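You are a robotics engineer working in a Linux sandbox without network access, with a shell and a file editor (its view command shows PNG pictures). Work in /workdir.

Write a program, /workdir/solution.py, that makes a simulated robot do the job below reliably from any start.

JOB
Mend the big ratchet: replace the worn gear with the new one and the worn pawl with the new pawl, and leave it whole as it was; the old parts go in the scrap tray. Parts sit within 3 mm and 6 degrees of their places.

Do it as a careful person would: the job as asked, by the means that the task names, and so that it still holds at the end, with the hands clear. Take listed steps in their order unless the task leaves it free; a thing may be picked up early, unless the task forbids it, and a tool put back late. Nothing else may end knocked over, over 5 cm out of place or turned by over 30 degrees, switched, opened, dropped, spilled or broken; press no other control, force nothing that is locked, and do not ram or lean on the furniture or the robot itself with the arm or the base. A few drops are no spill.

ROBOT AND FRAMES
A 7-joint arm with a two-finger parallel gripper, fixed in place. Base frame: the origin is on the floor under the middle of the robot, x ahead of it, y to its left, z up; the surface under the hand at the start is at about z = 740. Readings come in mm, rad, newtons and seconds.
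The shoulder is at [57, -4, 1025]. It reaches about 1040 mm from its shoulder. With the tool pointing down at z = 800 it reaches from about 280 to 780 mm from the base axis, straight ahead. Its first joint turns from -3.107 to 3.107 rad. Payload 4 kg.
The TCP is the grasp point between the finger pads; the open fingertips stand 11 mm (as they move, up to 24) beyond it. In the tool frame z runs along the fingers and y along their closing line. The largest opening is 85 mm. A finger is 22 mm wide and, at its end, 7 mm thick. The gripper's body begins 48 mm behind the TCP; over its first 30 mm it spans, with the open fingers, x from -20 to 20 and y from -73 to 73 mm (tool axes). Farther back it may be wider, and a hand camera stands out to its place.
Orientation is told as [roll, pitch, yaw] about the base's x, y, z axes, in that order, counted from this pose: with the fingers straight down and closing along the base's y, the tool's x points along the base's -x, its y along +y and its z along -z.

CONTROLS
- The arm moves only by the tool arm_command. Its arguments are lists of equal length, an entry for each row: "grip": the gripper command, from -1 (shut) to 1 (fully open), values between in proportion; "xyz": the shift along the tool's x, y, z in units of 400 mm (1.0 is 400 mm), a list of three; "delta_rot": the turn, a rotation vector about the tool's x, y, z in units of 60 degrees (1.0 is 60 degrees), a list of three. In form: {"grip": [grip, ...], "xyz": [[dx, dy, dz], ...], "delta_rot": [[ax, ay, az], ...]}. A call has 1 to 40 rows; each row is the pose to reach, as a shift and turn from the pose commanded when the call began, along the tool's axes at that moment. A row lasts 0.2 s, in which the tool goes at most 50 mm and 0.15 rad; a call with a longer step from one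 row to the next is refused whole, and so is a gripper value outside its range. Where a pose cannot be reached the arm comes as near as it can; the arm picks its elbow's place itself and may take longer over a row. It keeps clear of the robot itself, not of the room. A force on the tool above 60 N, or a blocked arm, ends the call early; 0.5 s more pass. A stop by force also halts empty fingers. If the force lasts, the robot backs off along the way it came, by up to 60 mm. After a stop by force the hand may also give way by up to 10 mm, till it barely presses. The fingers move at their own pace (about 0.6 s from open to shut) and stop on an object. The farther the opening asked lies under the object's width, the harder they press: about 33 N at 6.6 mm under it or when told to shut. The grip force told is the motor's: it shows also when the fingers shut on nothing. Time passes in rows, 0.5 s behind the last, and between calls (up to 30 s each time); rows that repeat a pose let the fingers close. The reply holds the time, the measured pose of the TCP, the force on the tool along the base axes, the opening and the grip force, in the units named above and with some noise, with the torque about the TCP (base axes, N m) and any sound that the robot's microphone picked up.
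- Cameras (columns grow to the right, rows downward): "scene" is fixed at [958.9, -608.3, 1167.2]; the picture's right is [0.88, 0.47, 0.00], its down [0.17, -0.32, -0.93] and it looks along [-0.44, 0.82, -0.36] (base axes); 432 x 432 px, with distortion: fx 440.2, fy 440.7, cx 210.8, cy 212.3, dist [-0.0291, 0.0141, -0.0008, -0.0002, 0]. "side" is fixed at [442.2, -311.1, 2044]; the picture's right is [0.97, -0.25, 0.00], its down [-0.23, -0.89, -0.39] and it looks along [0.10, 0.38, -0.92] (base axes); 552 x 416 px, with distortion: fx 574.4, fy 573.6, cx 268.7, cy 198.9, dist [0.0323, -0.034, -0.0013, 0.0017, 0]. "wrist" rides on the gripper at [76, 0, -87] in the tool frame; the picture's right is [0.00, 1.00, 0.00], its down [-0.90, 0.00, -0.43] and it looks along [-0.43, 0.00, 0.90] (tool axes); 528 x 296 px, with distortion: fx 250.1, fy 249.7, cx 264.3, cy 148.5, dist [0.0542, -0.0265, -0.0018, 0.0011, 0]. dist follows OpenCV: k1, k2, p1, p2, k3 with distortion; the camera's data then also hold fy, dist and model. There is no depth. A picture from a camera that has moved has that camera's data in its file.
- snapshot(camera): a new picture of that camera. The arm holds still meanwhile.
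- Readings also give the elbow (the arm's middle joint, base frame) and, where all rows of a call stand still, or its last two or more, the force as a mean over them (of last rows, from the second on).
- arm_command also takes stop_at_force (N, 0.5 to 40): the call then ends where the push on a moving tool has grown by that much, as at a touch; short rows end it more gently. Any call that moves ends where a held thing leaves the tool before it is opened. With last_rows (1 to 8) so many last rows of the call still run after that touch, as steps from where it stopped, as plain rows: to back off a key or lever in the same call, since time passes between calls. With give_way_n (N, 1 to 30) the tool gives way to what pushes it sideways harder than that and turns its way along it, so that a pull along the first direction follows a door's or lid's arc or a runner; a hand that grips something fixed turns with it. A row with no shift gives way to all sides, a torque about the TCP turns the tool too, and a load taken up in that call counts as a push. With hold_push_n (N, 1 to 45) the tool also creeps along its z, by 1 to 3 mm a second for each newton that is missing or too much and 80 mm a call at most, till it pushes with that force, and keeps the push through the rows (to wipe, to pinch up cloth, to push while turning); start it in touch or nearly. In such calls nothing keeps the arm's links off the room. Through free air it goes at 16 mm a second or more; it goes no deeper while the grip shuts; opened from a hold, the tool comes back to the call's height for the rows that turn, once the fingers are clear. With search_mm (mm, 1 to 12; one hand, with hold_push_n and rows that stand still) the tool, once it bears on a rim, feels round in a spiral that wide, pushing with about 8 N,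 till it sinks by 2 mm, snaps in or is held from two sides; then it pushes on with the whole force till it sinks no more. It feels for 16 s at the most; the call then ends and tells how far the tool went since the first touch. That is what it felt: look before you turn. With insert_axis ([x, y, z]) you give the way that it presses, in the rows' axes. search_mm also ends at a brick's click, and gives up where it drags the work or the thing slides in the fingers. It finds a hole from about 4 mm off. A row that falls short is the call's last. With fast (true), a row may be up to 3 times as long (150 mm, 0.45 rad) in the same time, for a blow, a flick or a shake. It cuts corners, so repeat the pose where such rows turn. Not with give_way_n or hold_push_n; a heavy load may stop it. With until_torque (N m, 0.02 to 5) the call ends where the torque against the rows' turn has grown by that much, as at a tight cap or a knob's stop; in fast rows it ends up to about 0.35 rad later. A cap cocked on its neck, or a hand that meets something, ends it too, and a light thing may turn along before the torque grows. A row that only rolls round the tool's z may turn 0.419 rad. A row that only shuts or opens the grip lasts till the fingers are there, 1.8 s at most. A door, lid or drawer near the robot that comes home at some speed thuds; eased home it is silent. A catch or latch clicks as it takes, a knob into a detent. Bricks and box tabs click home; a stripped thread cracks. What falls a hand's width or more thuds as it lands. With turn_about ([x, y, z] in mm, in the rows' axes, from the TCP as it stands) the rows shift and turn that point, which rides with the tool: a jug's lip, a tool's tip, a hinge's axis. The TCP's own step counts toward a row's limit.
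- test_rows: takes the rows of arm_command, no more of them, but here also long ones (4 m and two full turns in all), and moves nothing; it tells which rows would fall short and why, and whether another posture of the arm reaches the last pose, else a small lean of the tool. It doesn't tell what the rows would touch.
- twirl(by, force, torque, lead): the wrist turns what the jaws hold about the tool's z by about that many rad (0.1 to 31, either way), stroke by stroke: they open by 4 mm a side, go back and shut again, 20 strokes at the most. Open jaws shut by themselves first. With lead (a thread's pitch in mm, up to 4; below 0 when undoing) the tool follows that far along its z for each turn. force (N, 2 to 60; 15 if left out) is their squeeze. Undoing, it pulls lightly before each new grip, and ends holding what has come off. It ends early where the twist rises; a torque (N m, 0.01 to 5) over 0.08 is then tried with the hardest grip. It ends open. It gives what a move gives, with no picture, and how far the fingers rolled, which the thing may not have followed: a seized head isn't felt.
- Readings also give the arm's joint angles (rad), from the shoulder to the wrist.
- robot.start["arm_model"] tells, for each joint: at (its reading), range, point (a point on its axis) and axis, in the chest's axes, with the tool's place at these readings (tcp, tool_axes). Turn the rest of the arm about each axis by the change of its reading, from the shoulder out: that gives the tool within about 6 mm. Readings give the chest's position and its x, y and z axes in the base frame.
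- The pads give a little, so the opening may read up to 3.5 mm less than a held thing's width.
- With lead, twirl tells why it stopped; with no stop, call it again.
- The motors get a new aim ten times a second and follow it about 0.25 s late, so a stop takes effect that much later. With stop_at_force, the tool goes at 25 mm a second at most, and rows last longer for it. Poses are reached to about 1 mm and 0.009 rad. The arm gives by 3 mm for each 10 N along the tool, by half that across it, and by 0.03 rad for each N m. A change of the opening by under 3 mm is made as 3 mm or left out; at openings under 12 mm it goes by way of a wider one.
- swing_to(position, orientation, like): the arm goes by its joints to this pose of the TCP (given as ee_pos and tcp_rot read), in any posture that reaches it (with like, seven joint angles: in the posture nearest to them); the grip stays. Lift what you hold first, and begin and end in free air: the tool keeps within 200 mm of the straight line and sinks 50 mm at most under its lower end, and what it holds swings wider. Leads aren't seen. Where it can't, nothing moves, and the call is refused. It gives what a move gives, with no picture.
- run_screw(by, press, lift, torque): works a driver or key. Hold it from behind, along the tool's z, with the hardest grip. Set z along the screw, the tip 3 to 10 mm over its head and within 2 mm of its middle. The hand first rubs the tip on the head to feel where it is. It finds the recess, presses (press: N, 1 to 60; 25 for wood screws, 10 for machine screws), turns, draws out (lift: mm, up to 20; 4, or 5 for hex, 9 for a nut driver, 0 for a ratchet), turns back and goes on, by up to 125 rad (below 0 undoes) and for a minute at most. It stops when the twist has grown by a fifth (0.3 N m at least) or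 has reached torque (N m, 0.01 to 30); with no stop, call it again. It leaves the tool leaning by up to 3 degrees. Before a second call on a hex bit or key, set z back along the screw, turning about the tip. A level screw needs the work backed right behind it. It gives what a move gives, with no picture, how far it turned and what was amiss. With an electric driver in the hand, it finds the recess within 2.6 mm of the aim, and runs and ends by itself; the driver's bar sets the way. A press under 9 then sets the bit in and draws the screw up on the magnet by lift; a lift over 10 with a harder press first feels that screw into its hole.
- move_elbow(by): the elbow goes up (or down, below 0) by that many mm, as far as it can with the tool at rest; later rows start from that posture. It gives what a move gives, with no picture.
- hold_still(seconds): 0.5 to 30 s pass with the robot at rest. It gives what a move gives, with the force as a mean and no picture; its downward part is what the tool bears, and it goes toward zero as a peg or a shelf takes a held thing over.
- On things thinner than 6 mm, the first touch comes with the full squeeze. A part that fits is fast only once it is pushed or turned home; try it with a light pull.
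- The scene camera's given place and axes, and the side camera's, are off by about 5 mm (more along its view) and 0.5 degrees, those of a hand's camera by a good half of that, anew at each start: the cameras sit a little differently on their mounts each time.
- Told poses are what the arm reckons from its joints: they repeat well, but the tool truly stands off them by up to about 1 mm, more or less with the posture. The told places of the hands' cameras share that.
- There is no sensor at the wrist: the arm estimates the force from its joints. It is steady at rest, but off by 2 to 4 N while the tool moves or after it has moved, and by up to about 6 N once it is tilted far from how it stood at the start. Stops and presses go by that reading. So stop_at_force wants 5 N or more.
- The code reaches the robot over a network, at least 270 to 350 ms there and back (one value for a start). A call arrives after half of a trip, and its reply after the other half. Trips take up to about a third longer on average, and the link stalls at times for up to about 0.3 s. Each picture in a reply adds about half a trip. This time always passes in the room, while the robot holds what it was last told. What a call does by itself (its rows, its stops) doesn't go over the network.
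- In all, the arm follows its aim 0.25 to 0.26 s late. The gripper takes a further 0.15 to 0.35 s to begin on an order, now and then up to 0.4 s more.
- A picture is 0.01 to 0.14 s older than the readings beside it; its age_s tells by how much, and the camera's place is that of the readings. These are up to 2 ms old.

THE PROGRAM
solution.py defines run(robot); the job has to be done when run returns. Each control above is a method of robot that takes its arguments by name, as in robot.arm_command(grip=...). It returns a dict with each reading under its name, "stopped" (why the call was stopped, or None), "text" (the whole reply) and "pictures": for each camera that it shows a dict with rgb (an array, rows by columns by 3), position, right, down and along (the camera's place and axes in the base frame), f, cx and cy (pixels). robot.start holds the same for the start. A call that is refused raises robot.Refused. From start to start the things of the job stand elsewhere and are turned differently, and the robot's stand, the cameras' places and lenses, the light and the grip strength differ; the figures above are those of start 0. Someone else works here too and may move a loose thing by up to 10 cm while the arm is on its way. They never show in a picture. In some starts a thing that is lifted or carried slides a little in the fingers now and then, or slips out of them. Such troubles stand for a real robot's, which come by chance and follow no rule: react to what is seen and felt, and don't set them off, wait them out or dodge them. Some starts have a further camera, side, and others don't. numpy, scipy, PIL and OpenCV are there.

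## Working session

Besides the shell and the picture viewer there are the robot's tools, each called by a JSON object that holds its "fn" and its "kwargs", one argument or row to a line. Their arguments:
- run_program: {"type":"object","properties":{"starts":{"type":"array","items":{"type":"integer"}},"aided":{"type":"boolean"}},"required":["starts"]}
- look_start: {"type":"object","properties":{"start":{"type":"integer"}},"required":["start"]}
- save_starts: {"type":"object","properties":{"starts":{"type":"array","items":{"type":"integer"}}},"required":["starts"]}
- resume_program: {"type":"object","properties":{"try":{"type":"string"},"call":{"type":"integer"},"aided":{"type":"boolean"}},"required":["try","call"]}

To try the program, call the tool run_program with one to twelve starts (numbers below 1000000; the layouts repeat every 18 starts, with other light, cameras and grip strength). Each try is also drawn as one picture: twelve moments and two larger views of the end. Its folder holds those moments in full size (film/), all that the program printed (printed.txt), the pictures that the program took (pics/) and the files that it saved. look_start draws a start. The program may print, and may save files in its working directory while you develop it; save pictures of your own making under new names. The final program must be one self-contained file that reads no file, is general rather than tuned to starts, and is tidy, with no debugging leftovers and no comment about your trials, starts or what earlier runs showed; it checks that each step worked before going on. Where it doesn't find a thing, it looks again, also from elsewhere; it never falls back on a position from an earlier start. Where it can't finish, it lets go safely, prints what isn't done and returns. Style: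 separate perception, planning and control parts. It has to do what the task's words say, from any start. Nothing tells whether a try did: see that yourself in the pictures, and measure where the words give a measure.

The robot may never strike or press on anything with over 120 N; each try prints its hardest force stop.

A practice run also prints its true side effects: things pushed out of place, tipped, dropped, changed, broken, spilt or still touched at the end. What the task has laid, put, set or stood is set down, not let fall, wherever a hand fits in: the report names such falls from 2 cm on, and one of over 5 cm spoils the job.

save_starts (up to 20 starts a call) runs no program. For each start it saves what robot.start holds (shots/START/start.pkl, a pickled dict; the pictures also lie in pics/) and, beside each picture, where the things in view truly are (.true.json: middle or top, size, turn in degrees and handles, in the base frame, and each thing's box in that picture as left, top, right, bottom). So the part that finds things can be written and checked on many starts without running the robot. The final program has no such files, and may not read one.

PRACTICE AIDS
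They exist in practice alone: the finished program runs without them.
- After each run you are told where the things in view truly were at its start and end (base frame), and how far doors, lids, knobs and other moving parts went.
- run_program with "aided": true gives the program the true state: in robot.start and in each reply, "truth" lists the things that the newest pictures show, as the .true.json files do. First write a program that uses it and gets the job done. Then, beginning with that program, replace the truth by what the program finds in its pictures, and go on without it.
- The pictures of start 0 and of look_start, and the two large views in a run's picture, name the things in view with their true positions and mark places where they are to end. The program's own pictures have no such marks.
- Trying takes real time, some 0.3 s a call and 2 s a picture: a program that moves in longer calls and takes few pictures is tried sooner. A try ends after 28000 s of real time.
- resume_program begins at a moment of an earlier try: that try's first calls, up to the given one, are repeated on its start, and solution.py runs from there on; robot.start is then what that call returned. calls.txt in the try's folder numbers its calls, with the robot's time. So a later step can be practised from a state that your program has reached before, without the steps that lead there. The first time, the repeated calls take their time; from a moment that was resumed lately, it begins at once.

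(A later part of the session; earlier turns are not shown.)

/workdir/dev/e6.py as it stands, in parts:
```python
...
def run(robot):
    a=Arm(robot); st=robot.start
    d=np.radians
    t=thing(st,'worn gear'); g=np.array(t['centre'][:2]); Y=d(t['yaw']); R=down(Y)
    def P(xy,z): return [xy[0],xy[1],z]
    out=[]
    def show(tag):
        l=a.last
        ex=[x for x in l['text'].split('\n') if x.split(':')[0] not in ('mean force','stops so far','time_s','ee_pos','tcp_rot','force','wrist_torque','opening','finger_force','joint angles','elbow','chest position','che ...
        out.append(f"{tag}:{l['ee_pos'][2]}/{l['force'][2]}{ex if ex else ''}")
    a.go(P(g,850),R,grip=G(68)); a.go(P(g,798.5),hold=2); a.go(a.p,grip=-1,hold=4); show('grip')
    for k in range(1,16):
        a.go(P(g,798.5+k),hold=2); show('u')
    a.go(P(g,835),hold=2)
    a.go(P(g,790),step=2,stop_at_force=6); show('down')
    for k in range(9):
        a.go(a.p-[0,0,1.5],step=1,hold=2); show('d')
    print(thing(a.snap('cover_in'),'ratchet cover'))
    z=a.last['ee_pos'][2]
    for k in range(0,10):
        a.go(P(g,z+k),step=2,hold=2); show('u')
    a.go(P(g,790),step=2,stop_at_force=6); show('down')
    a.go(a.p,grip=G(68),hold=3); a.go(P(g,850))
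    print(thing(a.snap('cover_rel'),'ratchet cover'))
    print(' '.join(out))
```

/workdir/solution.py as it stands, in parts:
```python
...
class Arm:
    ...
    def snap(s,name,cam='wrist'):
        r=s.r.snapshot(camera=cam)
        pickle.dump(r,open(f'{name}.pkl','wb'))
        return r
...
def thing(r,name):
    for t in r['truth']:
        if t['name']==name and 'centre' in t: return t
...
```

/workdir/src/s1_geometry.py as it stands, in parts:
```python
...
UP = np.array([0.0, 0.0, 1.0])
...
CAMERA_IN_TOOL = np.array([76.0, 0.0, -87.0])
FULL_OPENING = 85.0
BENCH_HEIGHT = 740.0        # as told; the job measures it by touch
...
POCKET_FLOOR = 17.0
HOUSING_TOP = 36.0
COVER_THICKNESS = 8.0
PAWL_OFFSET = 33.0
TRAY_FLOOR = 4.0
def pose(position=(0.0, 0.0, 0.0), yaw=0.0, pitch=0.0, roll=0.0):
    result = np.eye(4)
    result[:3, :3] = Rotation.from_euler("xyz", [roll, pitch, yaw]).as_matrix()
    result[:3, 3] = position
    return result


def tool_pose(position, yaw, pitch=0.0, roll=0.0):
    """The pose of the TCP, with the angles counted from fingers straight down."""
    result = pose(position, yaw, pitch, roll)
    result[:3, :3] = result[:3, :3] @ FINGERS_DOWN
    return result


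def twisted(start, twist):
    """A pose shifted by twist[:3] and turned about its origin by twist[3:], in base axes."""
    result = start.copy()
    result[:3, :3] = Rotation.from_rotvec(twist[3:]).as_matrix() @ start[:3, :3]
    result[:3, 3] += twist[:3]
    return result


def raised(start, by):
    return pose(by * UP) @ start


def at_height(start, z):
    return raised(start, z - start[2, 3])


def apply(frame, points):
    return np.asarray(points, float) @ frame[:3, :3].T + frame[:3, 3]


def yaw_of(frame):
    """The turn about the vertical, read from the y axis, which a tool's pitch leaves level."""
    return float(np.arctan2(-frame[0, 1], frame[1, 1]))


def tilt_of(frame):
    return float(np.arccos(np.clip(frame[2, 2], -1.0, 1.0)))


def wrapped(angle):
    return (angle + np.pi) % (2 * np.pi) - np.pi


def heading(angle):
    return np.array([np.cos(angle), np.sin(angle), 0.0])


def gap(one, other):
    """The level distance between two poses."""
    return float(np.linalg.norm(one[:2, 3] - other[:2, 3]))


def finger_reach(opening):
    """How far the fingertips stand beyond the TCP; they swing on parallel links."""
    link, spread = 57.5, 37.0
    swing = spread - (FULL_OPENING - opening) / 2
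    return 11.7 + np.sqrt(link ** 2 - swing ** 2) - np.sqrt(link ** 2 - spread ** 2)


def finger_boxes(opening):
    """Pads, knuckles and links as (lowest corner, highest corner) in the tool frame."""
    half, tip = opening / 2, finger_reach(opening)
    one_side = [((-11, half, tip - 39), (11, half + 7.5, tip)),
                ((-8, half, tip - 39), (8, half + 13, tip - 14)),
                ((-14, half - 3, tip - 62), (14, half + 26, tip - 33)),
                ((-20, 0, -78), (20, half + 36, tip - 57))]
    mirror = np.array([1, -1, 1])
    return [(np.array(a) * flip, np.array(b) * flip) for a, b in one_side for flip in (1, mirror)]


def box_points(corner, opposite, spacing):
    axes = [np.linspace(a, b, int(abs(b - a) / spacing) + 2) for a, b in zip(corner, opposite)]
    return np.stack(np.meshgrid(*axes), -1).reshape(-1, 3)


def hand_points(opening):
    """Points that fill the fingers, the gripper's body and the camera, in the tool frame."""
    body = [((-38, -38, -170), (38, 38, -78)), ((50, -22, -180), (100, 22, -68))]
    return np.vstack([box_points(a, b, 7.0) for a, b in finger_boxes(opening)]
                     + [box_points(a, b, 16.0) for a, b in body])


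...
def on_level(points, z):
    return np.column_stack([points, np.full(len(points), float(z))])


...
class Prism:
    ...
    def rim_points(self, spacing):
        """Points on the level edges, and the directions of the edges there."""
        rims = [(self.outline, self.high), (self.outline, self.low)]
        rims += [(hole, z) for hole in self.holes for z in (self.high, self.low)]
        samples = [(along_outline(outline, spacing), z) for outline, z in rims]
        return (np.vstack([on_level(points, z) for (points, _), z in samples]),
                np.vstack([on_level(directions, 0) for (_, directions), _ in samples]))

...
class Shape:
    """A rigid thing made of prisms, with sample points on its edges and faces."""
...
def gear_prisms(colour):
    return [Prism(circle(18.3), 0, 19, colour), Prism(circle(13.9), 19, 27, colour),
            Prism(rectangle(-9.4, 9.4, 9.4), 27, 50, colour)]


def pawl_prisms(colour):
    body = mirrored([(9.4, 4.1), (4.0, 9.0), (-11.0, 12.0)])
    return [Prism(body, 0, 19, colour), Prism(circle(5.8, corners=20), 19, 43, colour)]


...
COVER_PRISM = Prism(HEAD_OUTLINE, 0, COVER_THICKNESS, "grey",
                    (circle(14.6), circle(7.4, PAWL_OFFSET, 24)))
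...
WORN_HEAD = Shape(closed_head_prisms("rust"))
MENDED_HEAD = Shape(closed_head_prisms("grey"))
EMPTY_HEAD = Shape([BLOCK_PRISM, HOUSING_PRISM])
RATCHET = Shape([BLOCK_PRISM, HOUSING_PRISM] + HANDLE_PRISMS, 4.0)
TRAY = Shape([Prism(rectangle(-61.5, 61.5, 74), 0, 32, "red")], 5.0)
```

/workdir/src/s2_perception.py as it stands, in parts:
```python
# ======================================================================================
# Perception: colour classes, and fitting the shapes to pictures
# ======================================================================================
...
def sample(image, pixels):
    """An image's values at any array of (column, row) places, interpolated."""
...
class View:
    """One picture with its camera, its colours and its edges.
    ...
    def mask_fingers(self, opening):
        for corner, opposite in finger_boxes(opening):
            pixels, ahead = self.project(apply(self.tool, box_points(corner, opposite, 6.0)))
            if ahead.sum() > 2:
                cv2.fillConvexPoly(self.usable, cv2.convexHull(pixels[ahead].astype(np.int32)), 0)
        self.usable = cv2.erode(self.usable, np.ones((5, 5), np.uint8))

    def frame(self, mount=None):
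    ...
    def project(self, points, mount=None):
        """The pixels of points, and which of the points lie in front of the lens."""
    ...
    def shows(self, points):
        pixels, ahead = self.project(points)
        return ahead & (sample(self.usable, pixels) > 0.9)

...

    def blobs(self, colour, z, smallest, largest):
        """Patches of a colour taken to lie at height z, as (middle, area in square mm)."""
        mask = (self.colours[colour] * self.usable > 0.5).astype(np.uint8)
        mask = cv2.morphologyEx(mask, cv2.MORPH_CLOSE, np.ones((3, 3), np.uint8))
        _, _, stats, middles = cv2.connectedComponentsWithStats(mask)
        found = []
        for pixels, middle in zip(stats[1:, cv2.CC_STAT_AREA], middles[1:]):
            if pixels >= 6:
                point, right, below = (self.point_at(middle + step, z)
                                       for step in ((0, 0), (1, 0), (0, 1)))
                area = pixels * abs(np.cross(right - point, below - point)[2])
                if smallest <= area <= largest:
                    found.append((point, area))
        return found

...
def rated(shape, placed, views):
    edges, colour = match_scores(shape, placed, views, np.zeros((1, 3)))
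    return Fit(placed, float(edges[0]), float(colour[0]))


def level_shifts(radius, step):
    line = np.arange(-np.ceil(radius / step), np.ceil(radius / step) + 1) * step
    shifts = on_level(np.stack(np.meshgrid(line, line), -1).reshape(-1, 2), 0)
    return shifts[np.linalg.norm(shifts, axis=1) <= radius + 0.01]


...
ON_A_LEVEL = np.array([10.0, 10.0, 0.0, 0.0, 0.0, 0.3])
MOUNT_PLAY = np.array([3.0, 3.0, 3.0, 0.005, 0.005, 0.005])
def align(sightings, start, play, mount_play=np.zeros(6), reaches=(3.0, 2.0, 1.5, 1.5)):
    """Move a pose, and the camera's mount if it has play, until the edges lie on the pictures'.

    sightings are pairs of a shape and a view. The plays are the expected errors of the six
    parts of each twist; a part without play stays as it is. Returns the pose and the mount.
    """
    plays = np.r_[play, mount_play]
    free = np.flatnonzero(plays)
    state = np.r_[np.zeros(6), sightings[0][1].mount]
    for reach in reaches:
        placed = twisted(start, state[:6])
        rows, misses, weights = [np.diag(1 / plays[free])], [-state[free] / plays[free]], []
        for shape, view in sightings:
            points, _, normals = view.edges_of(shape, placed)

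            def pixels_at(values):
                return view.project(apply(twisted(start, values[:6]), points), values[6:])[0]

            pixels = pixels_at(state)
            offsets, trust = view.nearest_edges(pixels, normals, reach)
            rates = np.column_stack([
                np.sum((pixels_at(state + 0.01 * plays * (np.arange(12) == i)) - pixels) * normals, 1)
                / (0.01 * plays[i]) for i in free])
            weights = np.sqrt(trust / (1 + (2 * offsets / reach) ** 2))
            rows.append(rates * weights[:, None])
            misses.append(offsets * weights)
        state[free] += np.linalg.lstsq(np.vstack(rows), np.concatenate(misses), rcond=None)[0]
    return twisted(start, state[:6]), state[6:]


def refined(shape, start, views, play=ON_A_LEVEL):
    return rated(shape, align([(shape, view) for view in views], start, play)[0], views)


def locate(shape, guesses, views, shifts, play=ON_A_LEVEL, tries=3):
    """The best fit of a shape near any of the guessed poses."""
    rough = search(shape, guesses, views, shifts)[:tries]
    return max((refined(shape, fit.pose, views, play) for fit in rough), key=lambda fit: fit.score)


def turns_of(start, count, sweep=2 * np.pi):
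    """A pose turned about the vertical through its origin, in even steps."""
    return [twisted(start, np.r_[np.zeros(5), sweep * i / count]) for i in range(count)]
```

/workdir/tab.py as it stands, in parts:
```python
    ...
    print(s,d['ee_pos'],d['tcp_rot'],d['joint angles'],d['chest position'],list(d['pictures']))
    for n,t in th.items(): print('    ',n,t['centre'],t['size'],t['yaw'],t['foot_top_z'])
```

View /workdir/a.png

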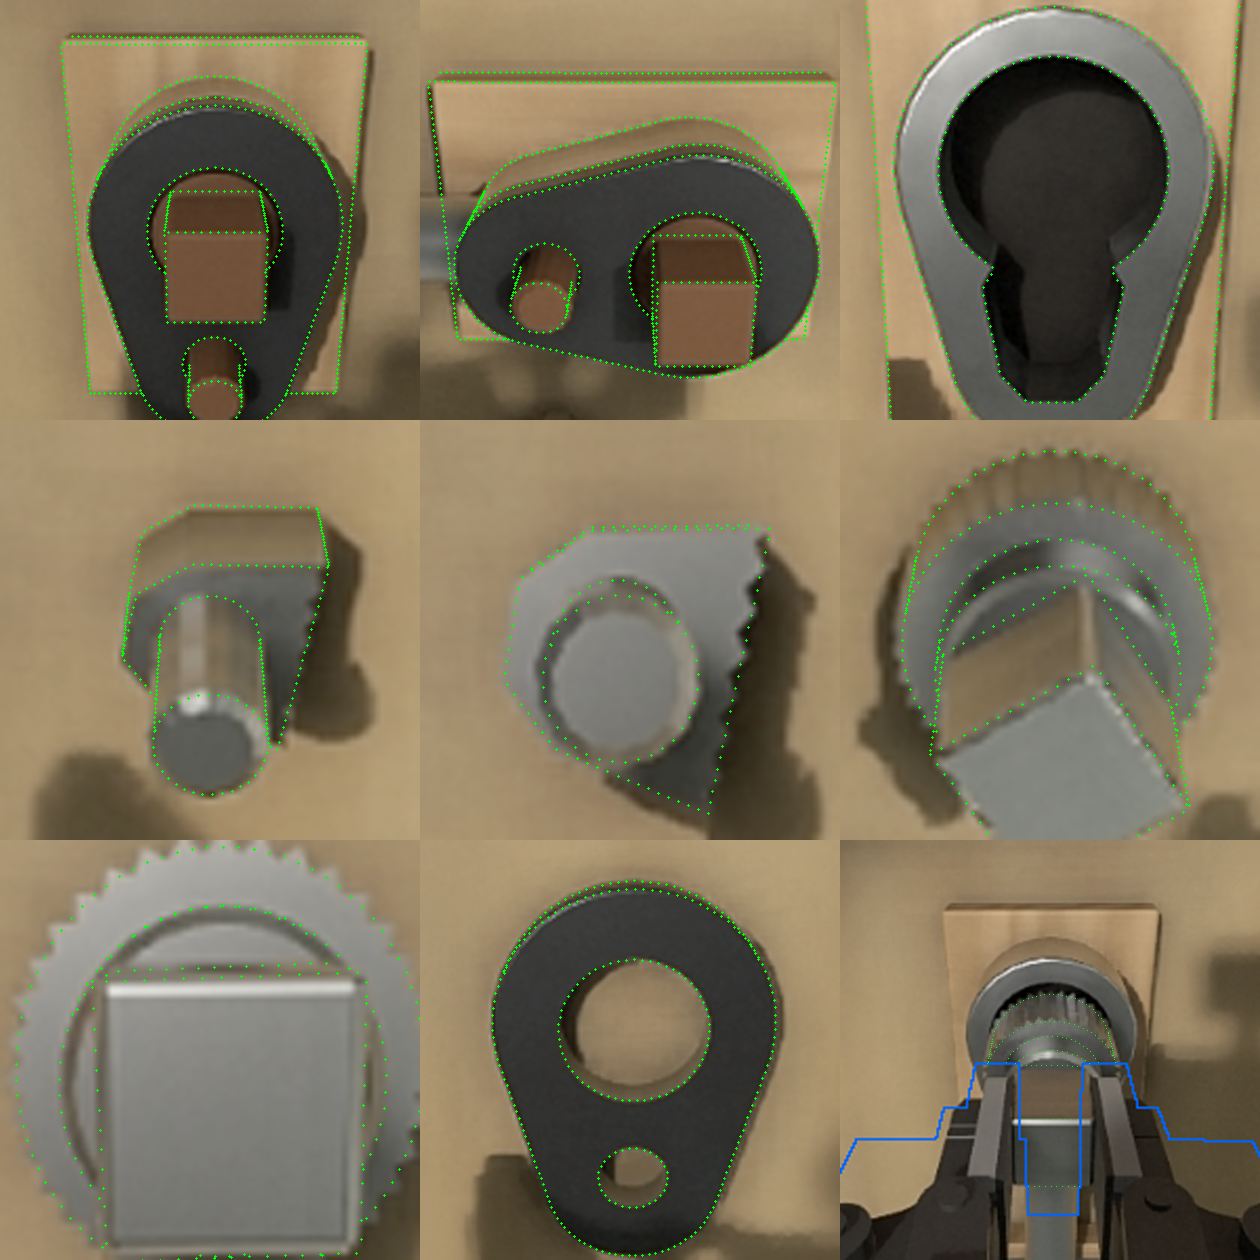

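```bash
cd /workdir; python3 - <<'E'
import re
p='src/s1_geometry.py'; s=open(p).read()
s=s.replace("""    one_side = [((-11, half, tip - 39), (11, half + 7.5, tip)),
                ((-8, half, tip - 39), (8, half + 13, tip - 14)),
                ((-14, half - 3, tip - 62), (14, half + 26, tip - 33)),
                ((-20, 0, -78), (20, half + 36, tip - 57))]""","""    one_side = [((-11, half, tip - 38), (11, half + 7, tip)),
                ((-8, half, tip - 38), (8, half + 13, tip - 4)),
                ((-14, half, tip - 58), (14, half + 16, tip - 33)),
                ((-19, half / 2, -78), (19, half + 12, tip - 52)),
                ((-8, half, -78), (8, half + 32, tip - 50))]""")
s+='''

@dataclass(eq=False)
class Part:
    """A loose part of the ratchet, and how it is held and seated."""
    name: str
    shape: Shape
    colour: str
    seat: np.ndarray        # its pose in the ratchet's frame
    width: float            # between the pads
    tip_height: float       # of the fingertips over its foot
    grip_turns: int         # into how many even turns about its axis the grips fall
    symmetry: int           # how often it looks the same in a full turn

    @property
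    def radius(self):
        return float(np.linalg.norm(self.shape.rims[:, :2], axis=1).max())


def gear(name, colour):
    return Part(name, Shape(gear_prisms(colour), 1.3), colour, pose([0, 0, POCKET_FLOOR]),
                width=19.0, tip_height=29.0, grip_turns=4, symmetry=4)


def pawl(name, colour):
    return Part(name, Shape(pawl_prisms(colour), 1.0), colour, pose([PAWL_OFFSET, 0, POCKET_FLOOR]),
                width=12.0, tip_height=21.0, grip_turns=12, symmetry=1)


WORN_GEAR, NEW_GEAR = gear("worn gear", "rust"), gear("new gear", "grey")
WORN_PAWL, NEW_PAWL = pawl("worn pawl", "rust"), pawl("new pawl", "grey")
COVER = Part("cover", Shape([COVER_PRISM]), "grey", pose([0, 0, HOUSING_TOP]),
             width=55.0, tip_height=1.5, grip_turns=2, symmetry=1)

'''
open(p,'w').write(s)
p='src/s2_perception.py'; s=open(p).read()
s=s.replace('''    def blobs(self, colour, z, smallest, largest):
        """Patches of a colour taken to lie at height z, as (middle, area in square mm)."""
        mask = (self.colours[colour] * self.usable > 0.5).astype(np.uint8)
''','''    def blobs(self, colour, z, smallest, largest, known=()):
        """Patches of a colour taken to lie at height z, as (middle, area in square mm).

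        known holds pairs of a shape and its pose; what they cover is left out.
        """
        covered = np.zeros(self.usable.shape, np.uint8)
        for shape, placed in known:
            for prism in shape.prisms:
                self.paint(covered, apply(placed, prism.rim_points(4.0)[0]))
        covered = cv2.dilate(covered, np.ones((5, 5), np.uint8))
        mask = ((self.colours[colour] * self.usable > 0.5) & (covered == 0)).astype(np.uint8)
''')
s=s.replace('''        for corner, opposite in finger_boxes(opening):
            pixels, ahead = self.project(apply(self.tool, box_points(corner, opposite, 6.0)))
            if ahead.sum() > 2:
                cv2.fillConvexPoly(self.usable, cv2.convexHull(pixels[ahead].astype(np.int32)), 0)
        self.usable = cv2.erode(self.usable, np.ones((5, 5), np.uint8))
''','''        fingers = np.zeros(self.usable.shape, np.uint8)
        for corner, opposite in finger_boxes(opening):
            self.paint(fingers, apply(self.tool, box_points(corner, opposite, 6.0)))
        self.usable[cv2.dilate(fingers, np.ones((5, 5), np.uint8)) > 0] = 0

    def paint(self, mask, points):
        """Mark in a mask what a convex body with these points covers."""
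        pixels, ahead = self.project(points)
        if ahead.sum() > 2:
            cv2.fillConvexPoly(mask, cv2.convexHull(pixels[ahead].round().astype(np.int32)), 1)
''')
s=s.replace("rows, misses, weights = [np.diag(1 / plays[free])], [-state[free] / plays[free]], []","rows, misses = [np.diag(1 / plays[free])], [-state[free] / plays[free]]")
s=s.replace("""            weights = np.sqrt(trust / (1 + (2 * offsets / reach) ** 2))
""","""            weights = np.sqrt(trust / (1 + (2 * offsets / reach) ** 2) * 60 / max(len(points), 60))
""")
s+='''

def find_head(views, bench):
    """The ratchet's head among the rust-coloured patches of wide views, or None."""
    fits = [locate(WORN_HEAD, turns_of(pose([*point[:2], bench]), 24), views,
                   level_shifts(24, 3), tries=2)
            for point, _ in views[-1].blobs("rust", bench + 55, 150, 3000)]
    best = max(fits, key=lambda fit: fit.score, default=None)
    return best if best and best.edges > 0.25 and best.colour > 0.55 else None


def find_tray(view, bench):
    """The scrap tray among the red patches of a view, or None."""
    fits = [locate(TRAY, turns_of(pose([*point[:2], bench]), 18, np.pi), [view],
                   level_shifts(48, 4), tries=2)
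            for point, _ in view.blobs("red", bench + 15, 5000, 60000)]
    best = max(fits, key=lambda fit: fit.score, default=None)
    return best if best and best.edges > 0.25 and best.colour > 0.6 else None


def standing_poses(part, point, floor):
    return turns_of(pose([*point[:2], floor]), 36 // part.symmetry, 2 * np.pi / part.symmetry)


def bare_bench(views, points):
    """At which points of the bench's plane any of the views sees wood."""
    return np.any([view.shows(points) & (sample(view.colours["wood"], view.project(points)[0]) > 0.6)
                   for view in views], axis=0)

'''
open(p,'w').write(s)
E
cat > src/s3_planning.py <<'E'

# ======================================================================================
# Planning: what stands where, and poses and paths that keep clear of it
# ======================================================================================

SHOULDER = np.array([57.0, -4.0, 1025.0])
WRIST_BEHIND_TCP = 310.0
EASY_REACH = 700.0          # from the shoulder to the wrist, with the elbow still bent
NEAREST_REACH = 290.0       # from the base's axis to the TCP
WRIST_ROLL_LIMIT = 2.85
TRAVEL_HEIGHT = 112.0       # of the TCP over the bench; the fingers then clear every part
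CELL = 5.0


class Bench:
    """What is known of the bench and of the things on it."""

    def __init__(self):
        self.height = BENCH_HEIGHT
        self.ratchet = None
        self.tray = None
        self.parts = {}         # the last known pose of each part
        self.cells = np.zeros((0, 3))
        self.strange = np.zeros(0)

    def things(self, without=()):
        """Pairs of a shape and its pose."""
        known = [(RATCHET, self.ratchet), (TRAY, self.tray)]
        known += [(part.shape, placed) for part, placed in self.parts.items() if part not in without]
        return [(shape, placed) for shape, placed in known if placed is not None]

    def seat_of(self, part):
        return self.ratchet @ part.seat

    def map_surroundings(self, views):
        """Note how deep each cell lies in an area that is neither bare bench nor a known thing."""
        line = np.arange(-450, 451, CELL)
        flat = np.stack(np.meshgrid(line, line), -1).reshape(-1, 2) + self.ratchet[:2, 3]
        self.cells = on_level(flat, self.height)
        explained = cKDTree(self.thing_points()[:, :2]).query(flat)[0] < 20
        bare = (bare_bench(views, self.cells) | explained).reshape(len(line), -1)
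        self.strange = CELL * ndimage.distance_transform_edt(~bare).ravel()

    def thing_points(self, without=()):
        return np.vstack([apply(placed, shape.faces) for shape, placed in self.things(without)])

    def obstacles(self, without=()):
        """Points on all that is in the way. Strange areas count as slopes, like the leaflet."""
        near = (self.strange > CELL) & (self.strange < 200)
        slopes = self.cells[near] + 1.5 * self.strange[near, None] * UP
        return np.vstack([self.thing_points(without), slopes])


def overreach(tool):
    """By how many mm a tool pose lies outside what the arm reaches with ease."""
    wrist = apply(tool, [0, 0, -WRIST_BEHIND_TCP])
    return max(0.0, np.linalg.norm(wrist - SHOULDER) - EASY_REACH,
               NEAREST_REACH - np.linalg.norm(tool[:2, 3]))


def azimuth(tool):
    wrist = apply(tool, [0, 0, -WRIST_BEHIND_TCP]) - SHOULDER
    return float(np.arctan2(wrist[1], wrist[0]))


def lean_and_yaw(tool):
    """Split a tool's orientation into a lean (a level rotation vector) after a yaw."""
    back = -tool[:3, 2]
    axis = np.cross(UP, back)
    lean = axis * np.arctan2(np.linalg.norm(axis), back[2]) / max(np.linalg.norm(axis), 1e-9)
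    return lean, yaw_of(Rotation.from_rotvec(-lean).as_matrix() @ tool[:3, :3])


def wrist_turn(start, roll, goal):
    """The yaw from start to goal that the last joint, now at roll, allows; and its new angle."""
    turn = wrapped(lean_and_yaw(goal)[1] - lean_and_yaw(start)[1])
    new_roll = roll + turn - wrapped(azimuth(goal) - azimuth(start))
    if abs(new_roll) > np.pi:
        turn, new_roll = (angle - 2 * np.pi * np.sign(new_roll) for angle in (turn, new_roll))
    return turn, new_roll


def glide(start, goal, step, turn=None):
    """Poses from start (left out) to goal along a line, at most step mm apart."""
    (lean, yaw), (end_lean, end_yaw) = lean_and_yaw(start), lean_and_yaw(goal)
    turn = wrapped(end_yaw - yaw) if turn is None else turn
    shift = goal[:3, 3] - start[:3, 3]
    count = int(max(np.linalg.norm(shift) / step,
                    (abs(turn) + np.linalg.norm(end_lean - lean)) / 0.135)) + 1
    return [twisted(tool_pose(start[:3, 3] + share * shift, yaw + share * turn),
                    np.r_[0, 0, 0, lean + share * (end_lean - lean)])
            for share in np.arange(1, count + 1) / count]


def best_pose(bench, candidates, opening, arm_pose, roll, without=()):
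    """Of (tool pose, cost) candidates the one that best keeps within reach and clear of things."""
    obstacles, hand = cKDTree(bench.obstacles(without)), hand_points(opening)

    def total_cost(candidate):
        tool, cost = candidate
        turn, new_roll = wrist_turn(arm_pose, roll, tool)
        over = at_height(tool, max(tool[2, 3], bench.height + TRAVEL_HEIGHT))
        clearance = obstacles.query(apply(tool, hand), distance_upper_bound=14.0)[0].min()
        return (cost + 0.3 * abs(turn) + 60 * max(0.0, abs(new_roll) - WRIST_ROLL_LIMIT)
                + overreach(over) + 0.3 * (14.0 - min(clearance, 14.0)) ** 2)

    return min(candidates, key=total_cost)[0]


def viewing_pose(point, distance, yaw, slant, pitch=0.0):
    """The tool pose from which the camera sees a point at slant from the fingers' direction."""
    tool = tool_pose([0, 0, 0], yaw, pitch)
    sight = distance * np.array([-np.sin(slant), 0.0, np.cos(slant)])
    return pose(point - apply(tool, CAMERA_IN_TOOL + sight)) @ tool


def wide_views(point, distance, yaws):
    return [(viewing_pose(point, distance, yaw, np.radians(20), np.radians(pitch)), abs(pitch - 20) / 5)
            for yaw in yaws for pitch in (20, 10, 0, -10)]


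def close_views(point, bench_height, yaws):
    """Poses that look almost straight down on a point, with the fingers over all parts."""
    poses = [(viewing_pose(point, 150, yaw, np.radians(10), np.radians(pitch)), abs(pitch) / 2)
             for yaw in yaws for pitch in (0, 10, -10, 20)]
    return [(at_height(tool, max(tool[2, 3], bench_height + 92)), cost) for tool, cost in poses]


def standing_grips(part, placed):
    """Tool poses that hold a standing part; leaning ones reach farther."""
    grips = []
    for index in range(part.grip_turns):
        turn = wrapped(2 * np.pi * index / part.grip_turns)
        for pitch in np.radians([0, 10, -10] if part is not COVER else [0]):
            tips = tool_pose([0, 0, part.tip_height + 11 * abs(np.sin(pitch))], turn, pitch)
            cost = 30 * abs(pitch) + (abs(turn) if part.symmetry == 1 else 0.0)
            grips.append((placed @ tips @ pose([0, 0, -finger_reach(part.width)]), cost))
    return grips


def free_place(bench, near, radius, without=()):
    """A point of bare bench with room around it, within easy reach and close to near."""
    taken = np.vstack([bench.thing_points(without)[:, :2], bench.cells[bench.strange > CELL, :2]])
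    room = cKDTree(taken).query(bench.cells[:, :2])[0]
    reach = np.linalg.norm(bench.cells[:, :2] - SHOULDER[:2], axis=1)
    cost = (np.linalg.norm(bench.cells[:, :2] - near[:2], axis=1) + 10 * np.maximum(radius - room, 0)
            + 10 * np.maximum(reach - 600, 0) + 10 * np.maximum(330 - reach, 0))
    return at_height(pose(bench.cells[np.argmin(cost)]), bench.height)[:3, 3]


def tray_place(bench, view):
    """The pose of the emptier half of the tray."""
    halves = [bench.tray @ pose([0, side * 30, TRAY_FLOOR]) for side in (1, -1)]
    scrap = [placed for part, placed in bench.parts.items() if part.colour == "rust"]
    return max(halves, key=lambda half: min((gap(half, placed) for placed in scrap), default=0)
               - 0.01 * gap(half, bench.ratchet))


def carrying_path(bench, part, held, start, goal, turn):
    """Tool poses that take a held part from start to over goal, low over what lies between."""
    line = [start] + glide(start, goal, 14.0, turn)
    obstacles = bench.obstacles([part])
    tree = cKDTree(obstacles[:, :2])
    heights = []
    for tool in line:
        points = apply(tool @ held, part.shape.rims)
        middle = points.mean(0)
        spread = max(np.linalg.norm((points - middle)[:, :2], axis=1).max(), part.width / 2 + 22)
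        under = obstacles[tree.query_ball_point(middle[:2], spread + 12), 2]
        top = min(under.max(initial=bench.height), bench.height + 70)
        heights.append(tool[2, 3] + top + 16 - points[:, 2].min())
    heights = ndimage.maximum_filter1d(heights, 3, mode="nearest")
    rises = np.abs(np.subtract.outer(np.arange(len(line)), np.arange(len(line))))
    heights = np.max(heights - 18.0 * rises, axis=1)
    line = [at_height(tool, z) for tool, z in zip(line, heights)]
    return glide(start, line[0], 8.0) + line[1:]

E
cat > src/s4_control.py <<'E'

# ======================================================================================
# Control: moving the arm by poses in the base frame
# ======================================================================================

class Setback(Exception):
    """A step did not work; it may be tried again."""


class Arm:
    """Keeps track of the commanded pose, and turns paths into rows."""

    def __init__(self, robot):
        self.robot = robot
        self.reading = robot.start
        self.aim = self.measured
        self.grip = 1.0
        self.mount = np.zeros(6)
        self.sounds = ""

    @property
    def measured(self):
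        roll, pitch, yaw = self.reading["tcp_rot"]
        return tool_pose(self.reading["ee_pos"], yaw, pitch, roll)

    @property
    def opening(self):
        return self.reading["opening"]

    @property
    def roll(self):
        return self.reading["joint angles"][6]

    @property
    def upward_force(self):
        return self.reading["force"][2]

    def follow(self, path, **options):
        """Run through a list of poses. Returns whether the arm got to its end unstopped."""
        while path:
            steps = [np.linalg.inv(self.aim) @ target for target in path[:40]]
            turns = [Rotation.from_matrix(step[:3, :3]).as_rotvec() for step in steps]
            count = next((i for i, turn in enumerate(turns) if np.linalg.norm(turn) > 2.9), len(steps))
            self.reading = self.robot.arm_command(
                grip=[self.grip] * count,
                xyz=[(step[:3, 3] / 400).tolist() for step in steps[:count]],
                delta_rot=[(turn / np.radians(60)).tolist() for turn in turns[:count]], **options)
            self.sounds += "".join(line for line in self.reading["text"].splitlines()
                                   if line.startswith("heard"))
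            if self.reading["stopped"]:
                self.aim = self.aim_after_stop(path[:count])
                return False
            self.aim, path = path[count - 1], path[count:]
        return True

    def aim_after_stop(self, path):
        """Where the commanded pose lies after a stopped call: on the path, or as measured."""
        if "row's line" not in self.reading["stopped"]:
            return self.measured
        corners = [self.aim] + path
        fine = [target for pair in zip(corners, corners[1:]) for target in glide(*pair, 0.1)]
        return min([self.aim] + fine,
                   key=lambda target: np.linalg.norm(target[:3, 3] - self.measured[:3, 3]))

    def run(self, path):
        """Run through a path in free air, and come to rest at its end."""
        if not self.follow(path + path[-1:]):
            raise Setback("the arm was stopped: " + self.reading["stopped"])
        if np.linalg.norm(self.measured[:3, 3] - self.aim[:3, 3]) > 2.5:
            self.follow([self.aim] * 2)
            if np.linalg.norm(self.measured[:3, 3] - self.aim[:3, 3]) > 2.5:
                self.aim = self.measured

    def move(self, goal, step=20.0):
        self.run(glide(self.aim, goal, step))

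    def travel(self, goal, height):
        """Go to a pose by way of a safe height, turning the way that the wrist allows."""
        above = at_height(self.aim, max(self.aim[2, 3], height))
        beyond = at_height(goal, max(goal[2, 3], height))
        turn = wrist_turn(self.aim, self.roll, goal)[0]
        self.run(glide(self.aim, above, 20.0) + glide(above, beyond, 35.0, turn)
                 + glide(beyond, goal, 20.0))

    def settle_at(self, goal):
        """Go to a nearby pose, and take out what the readings show to be amiss."""
        self.move(goal, 10.0)
        for _ in range(2):
            miss = goal[:3, 3] - self.measured[:3, 3]
            if np.linalg.norm(miss[:2]) < 0.5:
                break
            self.move(pose(0.7 * miss) @ self.aim)

    def feel_down(self, depth, force=6.0):
        """Sink by up to depth. Returns whether something was touched on the way."""
        return not self.follow(glide(self.aim, raised(self.aim, -depth), 2.5), stop_at_force=force)

    def open_to(self, opening):
        self.grip = float(np.clip(2 * opening / FULL_OPENING - 1, -1, 1))
        self.follow([self.aim] * 4)

    def look(self):
        picture = self.robot.snapshot(camera="wrist")["pictures"]["wrist"]
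        return View(picture, self.mount, self.measured, self.opening)

E
cat > src/s5_job.py <<'E'

# ======================================================================================
# The job
# ======================================================================================

ALL_YAWS = np.radians(np.arange(0, 360, 30))
IN_THE_HAND = np.array([3.0, 3.0, 3.0, 0.05, 0.05, 0.05])


class Job:
    def __init__(self, robot):
        self.robot = robot
        self.arm = Arm(robot)
        self.bench = Bench()
        self.head_sightings = []
        self.held = None        # the pose of the held part in the tool's frame

    def note(self, *things):
        pass

    # ---- looking ---------------------------------------------------------------------

    def choose(self, candidates, opening, without=()):
        return best_pose(self.bench, candidates, opening, self.arm.aim, self.arm.roll, without)

    def go(self, goal):
        self.arm.travel(goal, self.bench.height + TRAVEL_HEIGHT)

    def look_from(self, candidates):
        self.arm.grip = 1.0
        self.go(self.choose(candidates, FULL_OPENING))
        return self.arm.look()

    def survey(self):
        arm, bench = self.arm, self.bench
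        scene = View(self.robot.start["pictures"]["scene"], np.zeros(6))
        hints = sorted(scene.blobs("red", bench.height + 15, 8000, 150000), key=lambda blob: -blob[1])
        places = [point for point, _ in hints if 250 < np.linalg.norm(point[:2]) < 850][:1]
        ahead = azimuth(arm.aim)
        places += [520 * heading(ahead + turn) for turn in (0, 0.7, -0.7, 1.4, -1.4)]
        arm.move(at_height(arm.aim, max(arm.aim[2, 3], bench.height + 340)))
        views = []
        for place in places:
            place = np.r_[place[:2], bench.height]
            self.go(viewing_pose(place, 460, np.arctan2(place[1], place[0]) - np.pi / 2,
                                 np.radians(20), np.radians(15)))
            views.append(arm.look())
            head = find_head(views[-1:], bench.height)
            if head:
                break
        else:
            raise Setback("the ratchet was not found")
        self.note("head", head)
        bench.ratchet = head.pose
        middle = head.pose[:3, 3] + 80 * heading(azimuth(tool_pose(head.pose[:3, 3], 0)))
        for turn in (-np.pi, -np.pi / 2):
            views.append(self.look_from(wide_views(middle, 460, [np.arctan2(middle[1], middle[0]) + turn])))
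        trays = [fit for fit in (find_tray(view, bench.height) for view in views) if fit]
        bench.tray = max(trays, key=lambda fit: fit.score).pose
        self.note("tray", max(trays, key=lambda fit: fit.score))
        for part in (NEW_GEAR, NEW_PAWL):
            fits = self.candidates(part, views)
            self.note(part.name, *fits[:3])
            bench.parts[part] = fits[0].pose
        bench.map_surroundings(views)

    def candidates(self, part, views):
        bench = self.bench
        points = []
        for view in views:
            for point, _ in view.blobs(part.colour, bench.height + 20, 50, 5000, bench.things([part])):
                if gap(pose(point), bench.ratchet) < 450 and all(
                        np.linalg.norm(point - other) > 20 for other in points):
                    points.append(point)
        fits = [locate(part.shape, standing_poses(part, point, bench.height)[::2], views,
                       level_shifts(24, 3), tries=1) for point in points]
        return sorted(fits, key=lambda fit: -fit.score)

    def sight_head(self, shape, turns):
        for turn in turns:
            tool = viewing_pose(apply(self.bench.ratchet, [12, 0, HOUSING_TOP]), 160,
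                                yaw_of(self.bench.ratchet) + turn, np.radians(18))
            self.head_sightings.append((shape, self.look_from([(tool, 0)])))

    def calibrate(self, height_play, reaches=(3.0, 2.0, 1.5, 1.5)):
        play = ON_A_LEVEL + height_play * np.r_[UP, 0, 0, 0]
        self.bench.ratchet, self.arm.mount[:] = align(
            self.head_sightings, at_height(self.bench.ratchet, self.bench.height), play, MOUNT_PLAY, reaches)
        self.note("calibrated", *[rated(shape, self.bench.ratchet, [view]) for shape, view in self.head_sightings])

    def top_height(self, point, yaw):
        """Feel with shut fingers for the top of what stands at a point."""
        arm, reach = self.arm, finger_reach(0.0)
        arm.grip = -1.0
        self.go(tool_pose(point + (reach + 10) * UP, yaw))
        if not arm.feel_down(20):
            return None
        height = arm.measured[2, 3] - reach
        arm.move(raised(arm.aim, 12))
        return height

    def measure_ratchet(self):
        bench = self.bench
        self.sight_head(WORN_HEAD, (-np.pi, -np.pi / 2, 0))
        fit = locate(WORN_HEAD, [bench.ratchet], [view for _, view in self.head_sightings], level_shifts(12, 1.5))
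        bench.ratchet = fit.pose
        self.calibrate(5.0, (8, 6, 4, 3, 2, 1.5))
        top = self.top_height(apply(bench.ratchet, [0, 0, WORN_HEAD.height]), yaw_of(bench.ratchet))
        bench.height = top - WORN_HEAD.height
        self.calibrate(0.0, (4, 3, 2, 1.5, 1.5))
        for part in (COVER, WORN_GEAR, WORN_PAWL):
            bench.parts[part] = bench.seat_of(part)

    def close_look(self, part, point, yaws=ALL_YAWS):
        bench = self.bench
        view = self.look_from(close_views(np.r_[point[:2], bench.height + 20], bench.height, yaws))
        fit = locate(part.shape, standing_poses(part, point, bench.height), [view], level_shifts(20, 2))
        self.note(part.name, fit)
        return fit, view

    def find(self, part):
        bench = self.bench
        fit, view = self.close_look(part, bench.parts[part][:3, 3])
        if fit.edges > 0.4 and fit.colour > 0.6:
            return fit, view
        place = np.r_[bench.parts[part][:2, 3], bench.height]
        views = [self.look_from(wide_views(place, 340, ALL_YAWS))]
        for candidate in self.candidates(part, views)[:2]:
            fit, view = self.close_look(part, candidate.pose[:3, 3])
            if fit.edges > 0.4 and fit.colour > 0.6:
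                return fit, view
        raise Setback(f"the {part.name} was not found")

    # ---- handling --------------------------------------------------------------------

    def grasp(self, part, grip):
        arm = self.arm
        arm.settle_at(raised(grip, max(part.shape.height - part.tip_height, 0) + 5))
        if arm.feel_down(arm.measured[2, 3] - grip[2, 3]):
            arm.move(raised(arm.aim, 25))
            raise Setback(f"the fingers met something on the way to the {part.name}")
        arm.open_to(0)
        if abs(arm.opening - part.width) > 2.5:
            arm.open_to(part.width + 14)
            raise Setback(f"the fingers missed the {part.name}")
        self.held = np.linalg.inv(arm.measured) @ self.bench.parts[part]
        self.held[1, 3] = 0.0
        self.check_held(part)

    def check_held(self, part):
        view = self.arm.look()
        expected = self.arm.measured @ self.held
        shifts = np.outer(np.arange(-24, 6.1, 0.75), UP)
        fit = locate(part.shape, [expected], [view], shifts, IN_THE_HAND)
        self.note("held " + part.name, rated(part.shape, expected, [view]), fit)
        return fit

    def take_out(self, part):
        arm, bench = self.arm, self.bench
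        grip = standing_grips(part, bench.seat_of(part))[0][0]
        arm.grip = 2 * (part.width + 14) / FULL_OPENING - 1
        self.go(raised(grip, 36))
        self.grasp(part, grip)
        arm.move(raised(arm.aim, 14), 2.0)
        self.check_held(part)

    def pick_up(self, part):
        arm, bench = self.arm, self.bench
        fit, first = self.find(part)
        bench.parts[part] = fit.pose
        grip = self.choose(standing_grips(part, fit.pose), part.width + 14, [part])
        local = np.linalg.inv(fit.pose) @ grip
        second = self.look_from(close_views(fit.pose[:3, 3] + 20 * UP, bench.height, [yaw_of(grip)]))
        self.go(raised(grip, part.shape.height - part.tip_height + 22))
        third = arm.look()
        fits = [locate(part.shape, [fit.pose], [view], level_shifts(4, 1)) for view in (second, third)]
        fit = refined(part.shape, fit.pose, [first, second, third])
        self.note(part.name, *fits, fit)
        if fits[1].edges < 0.3:
            raise Setback(f"the {part.name} has moved")
        bench.parts[part] = fit.pose
        arm.open_to(part.width + 14)
        self.grasp(part, fit.pose @ local)

    def carry(self, part, target):
        """Take the held part to over a pose. Returns the tool pose that would put it there."""
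        arm = self.arm
        goals = [turned @ np.linalg.inv(self.held) for turned in turns_of(target, part.symmetry)]
        goal = self.choose([(goal, 0) for goal in goals], part.width, [part])
        turn = wrist_turn(arm.aim, arm.roll, goal)[0]
        try:
            arm.run(carrying_path(self.bench, part, self.held, arm.aim, goal, turn))
        finally:
            self.bench.parts[part] = arm.measured @ self.held
        self.check_held(part)
        return goal

    def lower(self, part, goal):
        arm = self.arm
        arm.settle_at(at_height(goal, arm.aim[2, 3]))
        arm.feel_down(arm.aim[2, 3] - goal[2, 3] + 5, 8.0)
        self.note("lowered", round(arm.measured[2, 3] - goal[2, 3], 1))
        self.check_held(part)
        self.bench.parts[part] = goal @ self.held
        arm.open_to(part.width + 14)
        arm.move(raised(arm.aim, 36))
        self.held = None

    # ---- the steps -------------------------------------------------------------------

    def remove_cover(self):
        bench = self.bench
        place = free_place(bench, apply(bench.ratchet, [13, 0, 0]), 75)
        self.take_out(COVER)
        self.lower(COVER, self.carry(COVER, pose(place, yaw_of(bench.ratchet)) @ pose([-13, 0, 0])))

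    def scrap(self, part):
        bench = self.bench
        self.take_out(part)
        del bench.parts[part]
        place = tray_place(bench, None)
        goal = self.carry(part, pose(place[:3, 3], yaw_of(bench.ratchet)))
        self.note("tray", find_tray(self.arm.look(), bench.height))
        self.lower(part, goal)

    def fit(self, part):
        for _ in range(3):
            try:
                self.pick_up(part)
                self.lower(part, self.carry(part, self.bench.seat_of(part)))
                return
            except Setback as setback:
                self.note("setback", setback)
        raise Setback("gave up")

    def press_cover(self):
        arm, bench = self.arm, self.bench
        top = apply(bench.ratchet, [9, 0, HOUSING_TOP + COVER_THICKNESS])
        arm.move(tool_pose(top + (finger_reach(34) + 14) * UP, yaw_of(bench.ratchet)))
        arm.open_to(34)
        arm.feel_down(18)
        arm.sounds = ""
        for _ in range(12):
            self.note("press", round(arm.measured[2, 3] - finger_reach(34) - top[2], 1), arm.upward_force, arm.opening, arm.sounds)
            if "snap" in arm.sounds or arm.upward_force > 46:
                break
            arm.follow([raised(arm.aim, -2.5)] * 2)
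        arm.move(at_height(arm.aim, bench.height + TRAVEL_HEIGHT), 8)

    def run(self):
        self.survey()
        self.measure_ratchet()
        self.remove_cover()
        self.scrap(WORN_GEAR)
        self.scrap(WORN_PAWL)
        self.sight_head(EMPTY_HEAD, (-np.pi / 2, 0))
        self.calibrate(0.0)
        for part in (NEW_PAWL, NEW_GEAR, COVER):
            self.fit(part)
        self.press_cover()
        self.sight_head(MENDED_HEAD, (0,))


def run(robot):
    job = Job(robot)
    try:
        job.run()
    except Setback as setback:
        print("Not done:", setback)
E
cat > dev/hook.py <<'E'


# ---- development only ----
import pickle as _pk
_LOG=open('log.txt','w'); _ST={'n':0,'truth':{}}
def _d(T): return '[%.1f %.1f %.1f] y%.1f t%.1f'%(*T[:3,3],np.degrees(yaw_of(T)),np.degrees(tilt_of(T)))
def _fmt(x):
    if isinstance(x,Fit): return '%s e%.2f c%.2f |'%(_d(x.pose),x.edges,x.colour)
    if isinstance(x,np.ndarray) and x.shape==(4,4): return _d(x)
    return str(x)
def _note(self,*things):
    nm=str(things[0]).replace('held ',''); t=_ST['truth'].get('ratchet cover' if nm=='cover' else nm)
    ex=' TRUE %s y%s t%s z%s'%(t['centre'][:2],t['yaw'],t['tilt'],t['foot_top_z']) if t else ''
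    if nm=='calibrated': ex=' mount %s'%np.r_[self.arm.mount[:3],np.degrees(self.arm.mount[3:])].round(2)
    print('#%d t%.0f'%(_ST['n'],self.arm.reading['time_s']),*map(_fmt,things),ex,file=_LOG,flush=True)
Job.note=_note
class _Spy:
    def __init__(s,r): s.r=r; s.start=r.start; s.Refused=r.Refused; s.last=r.start
    def __getattr__(s,name):
        def call(**kw):
            out=getattr(s.r,name)(**kw); _ST['n']+=1
            for t in out.get('truth',[]):
                if 'centre' in t: _ST['truth'][t['name']]=t
            if 'ee_pos' in out: s.last=out
            if name=='snapshot':
                l=s.last; r,p,y=l['tcp_rot']
                _pk.dump(dict(pictures=out['pictures'],truth=out.get('truth',[]),tool=tool_pose(l['ee_pos'],y,p,r),open=l['opening'],mount=_ST['job'].arm.mount.copy()),open('v%03d.pkl'%_ST['n'],'wb'))
            heard=[x for x in out['text'].split('\n') if x.startswith('heard') or 'short' in x]
            st=out.get('stopped')
            if st and 'as much as was asked' in st: st=None
            if st or heard: print('#%d   !'%_ST['n'],(st or '')[:110],heard,out.get('ee_pos'),out.get('opening'),file=_LOG,flush=True)
            return out
        return call
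_run=run; _init=Job.__init__
def _jinit(self,robot): _init(self,robot); _ST['job']=self
Job.__init__=_jinit
def run(robot):
    _run(_Spy(robot))
    print('#%d END'%_ST['n'],file=_LOG,flush=True)
E
cat > build.sh <<'E'
#!/bin/bash
cd /workdir; if [ "$1" = final ]; then cat src/s*.py > solution.py; else cat src/s*.py dev/hook.py "$@" > solution.py; fi; python3 -m py_compile solution.py
E
chmod +x build.sh; ./build.sh
```

```text
(no output)
```

{"fn": "run_program", "kwargs": {
  "starts": [0],
  "aided": true
}}

```text
start 0: the program ran to its end; ended at 293 s after 153 calls; force stops 0; side effects: none; picture: runs/009_start0/film.png
truly, at the start (base frame, mm): new pawl middle [553.0, 202.0, 761.0], turned -145.0 degrees; new gear middle [507.0, 455.0, 765.0], turned -103.0 degrees; ratchet cover middle [479.0, 164.0, 780.0], turned -45.0 degrees; worn gear middle [470.0, 173.0, 782.0], turned -45.0 degrees; worn pawl middle [492.0, 151.0, 778.0], turned -45.0 degrees; scrap tray top [354.0, 255.0, 744.0], turned -45.0 degrees; scrap tray middle [354.0, 255.0, 756.0], turned -45.0 degrees
truly, at the end (base frame, mm): new pawl middle [493.0, 150.0, 778.0], turned -45.0 degrees; new gear middle [470.0, 173.0, 782.0], turned -135.0 degrees; ratchet cover middle [479.0, 164.0, 780.0], turned -45.0 degrees; worn gear middle [337.0, 234.0, 769.0], turned -45.0 degrees; worn pawl middle [380.0, 275.0, 765.0], turned -45.0 degrees; scrap tray top [354.0, 255.0, 744.0], turned -45.0 degrees; scrap tray middle [354.0, 255.0, 756.0], turned -45.0 degrees; leaflet middle [822.0, 403.0, 873.0], turned -44.0 degrees
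```

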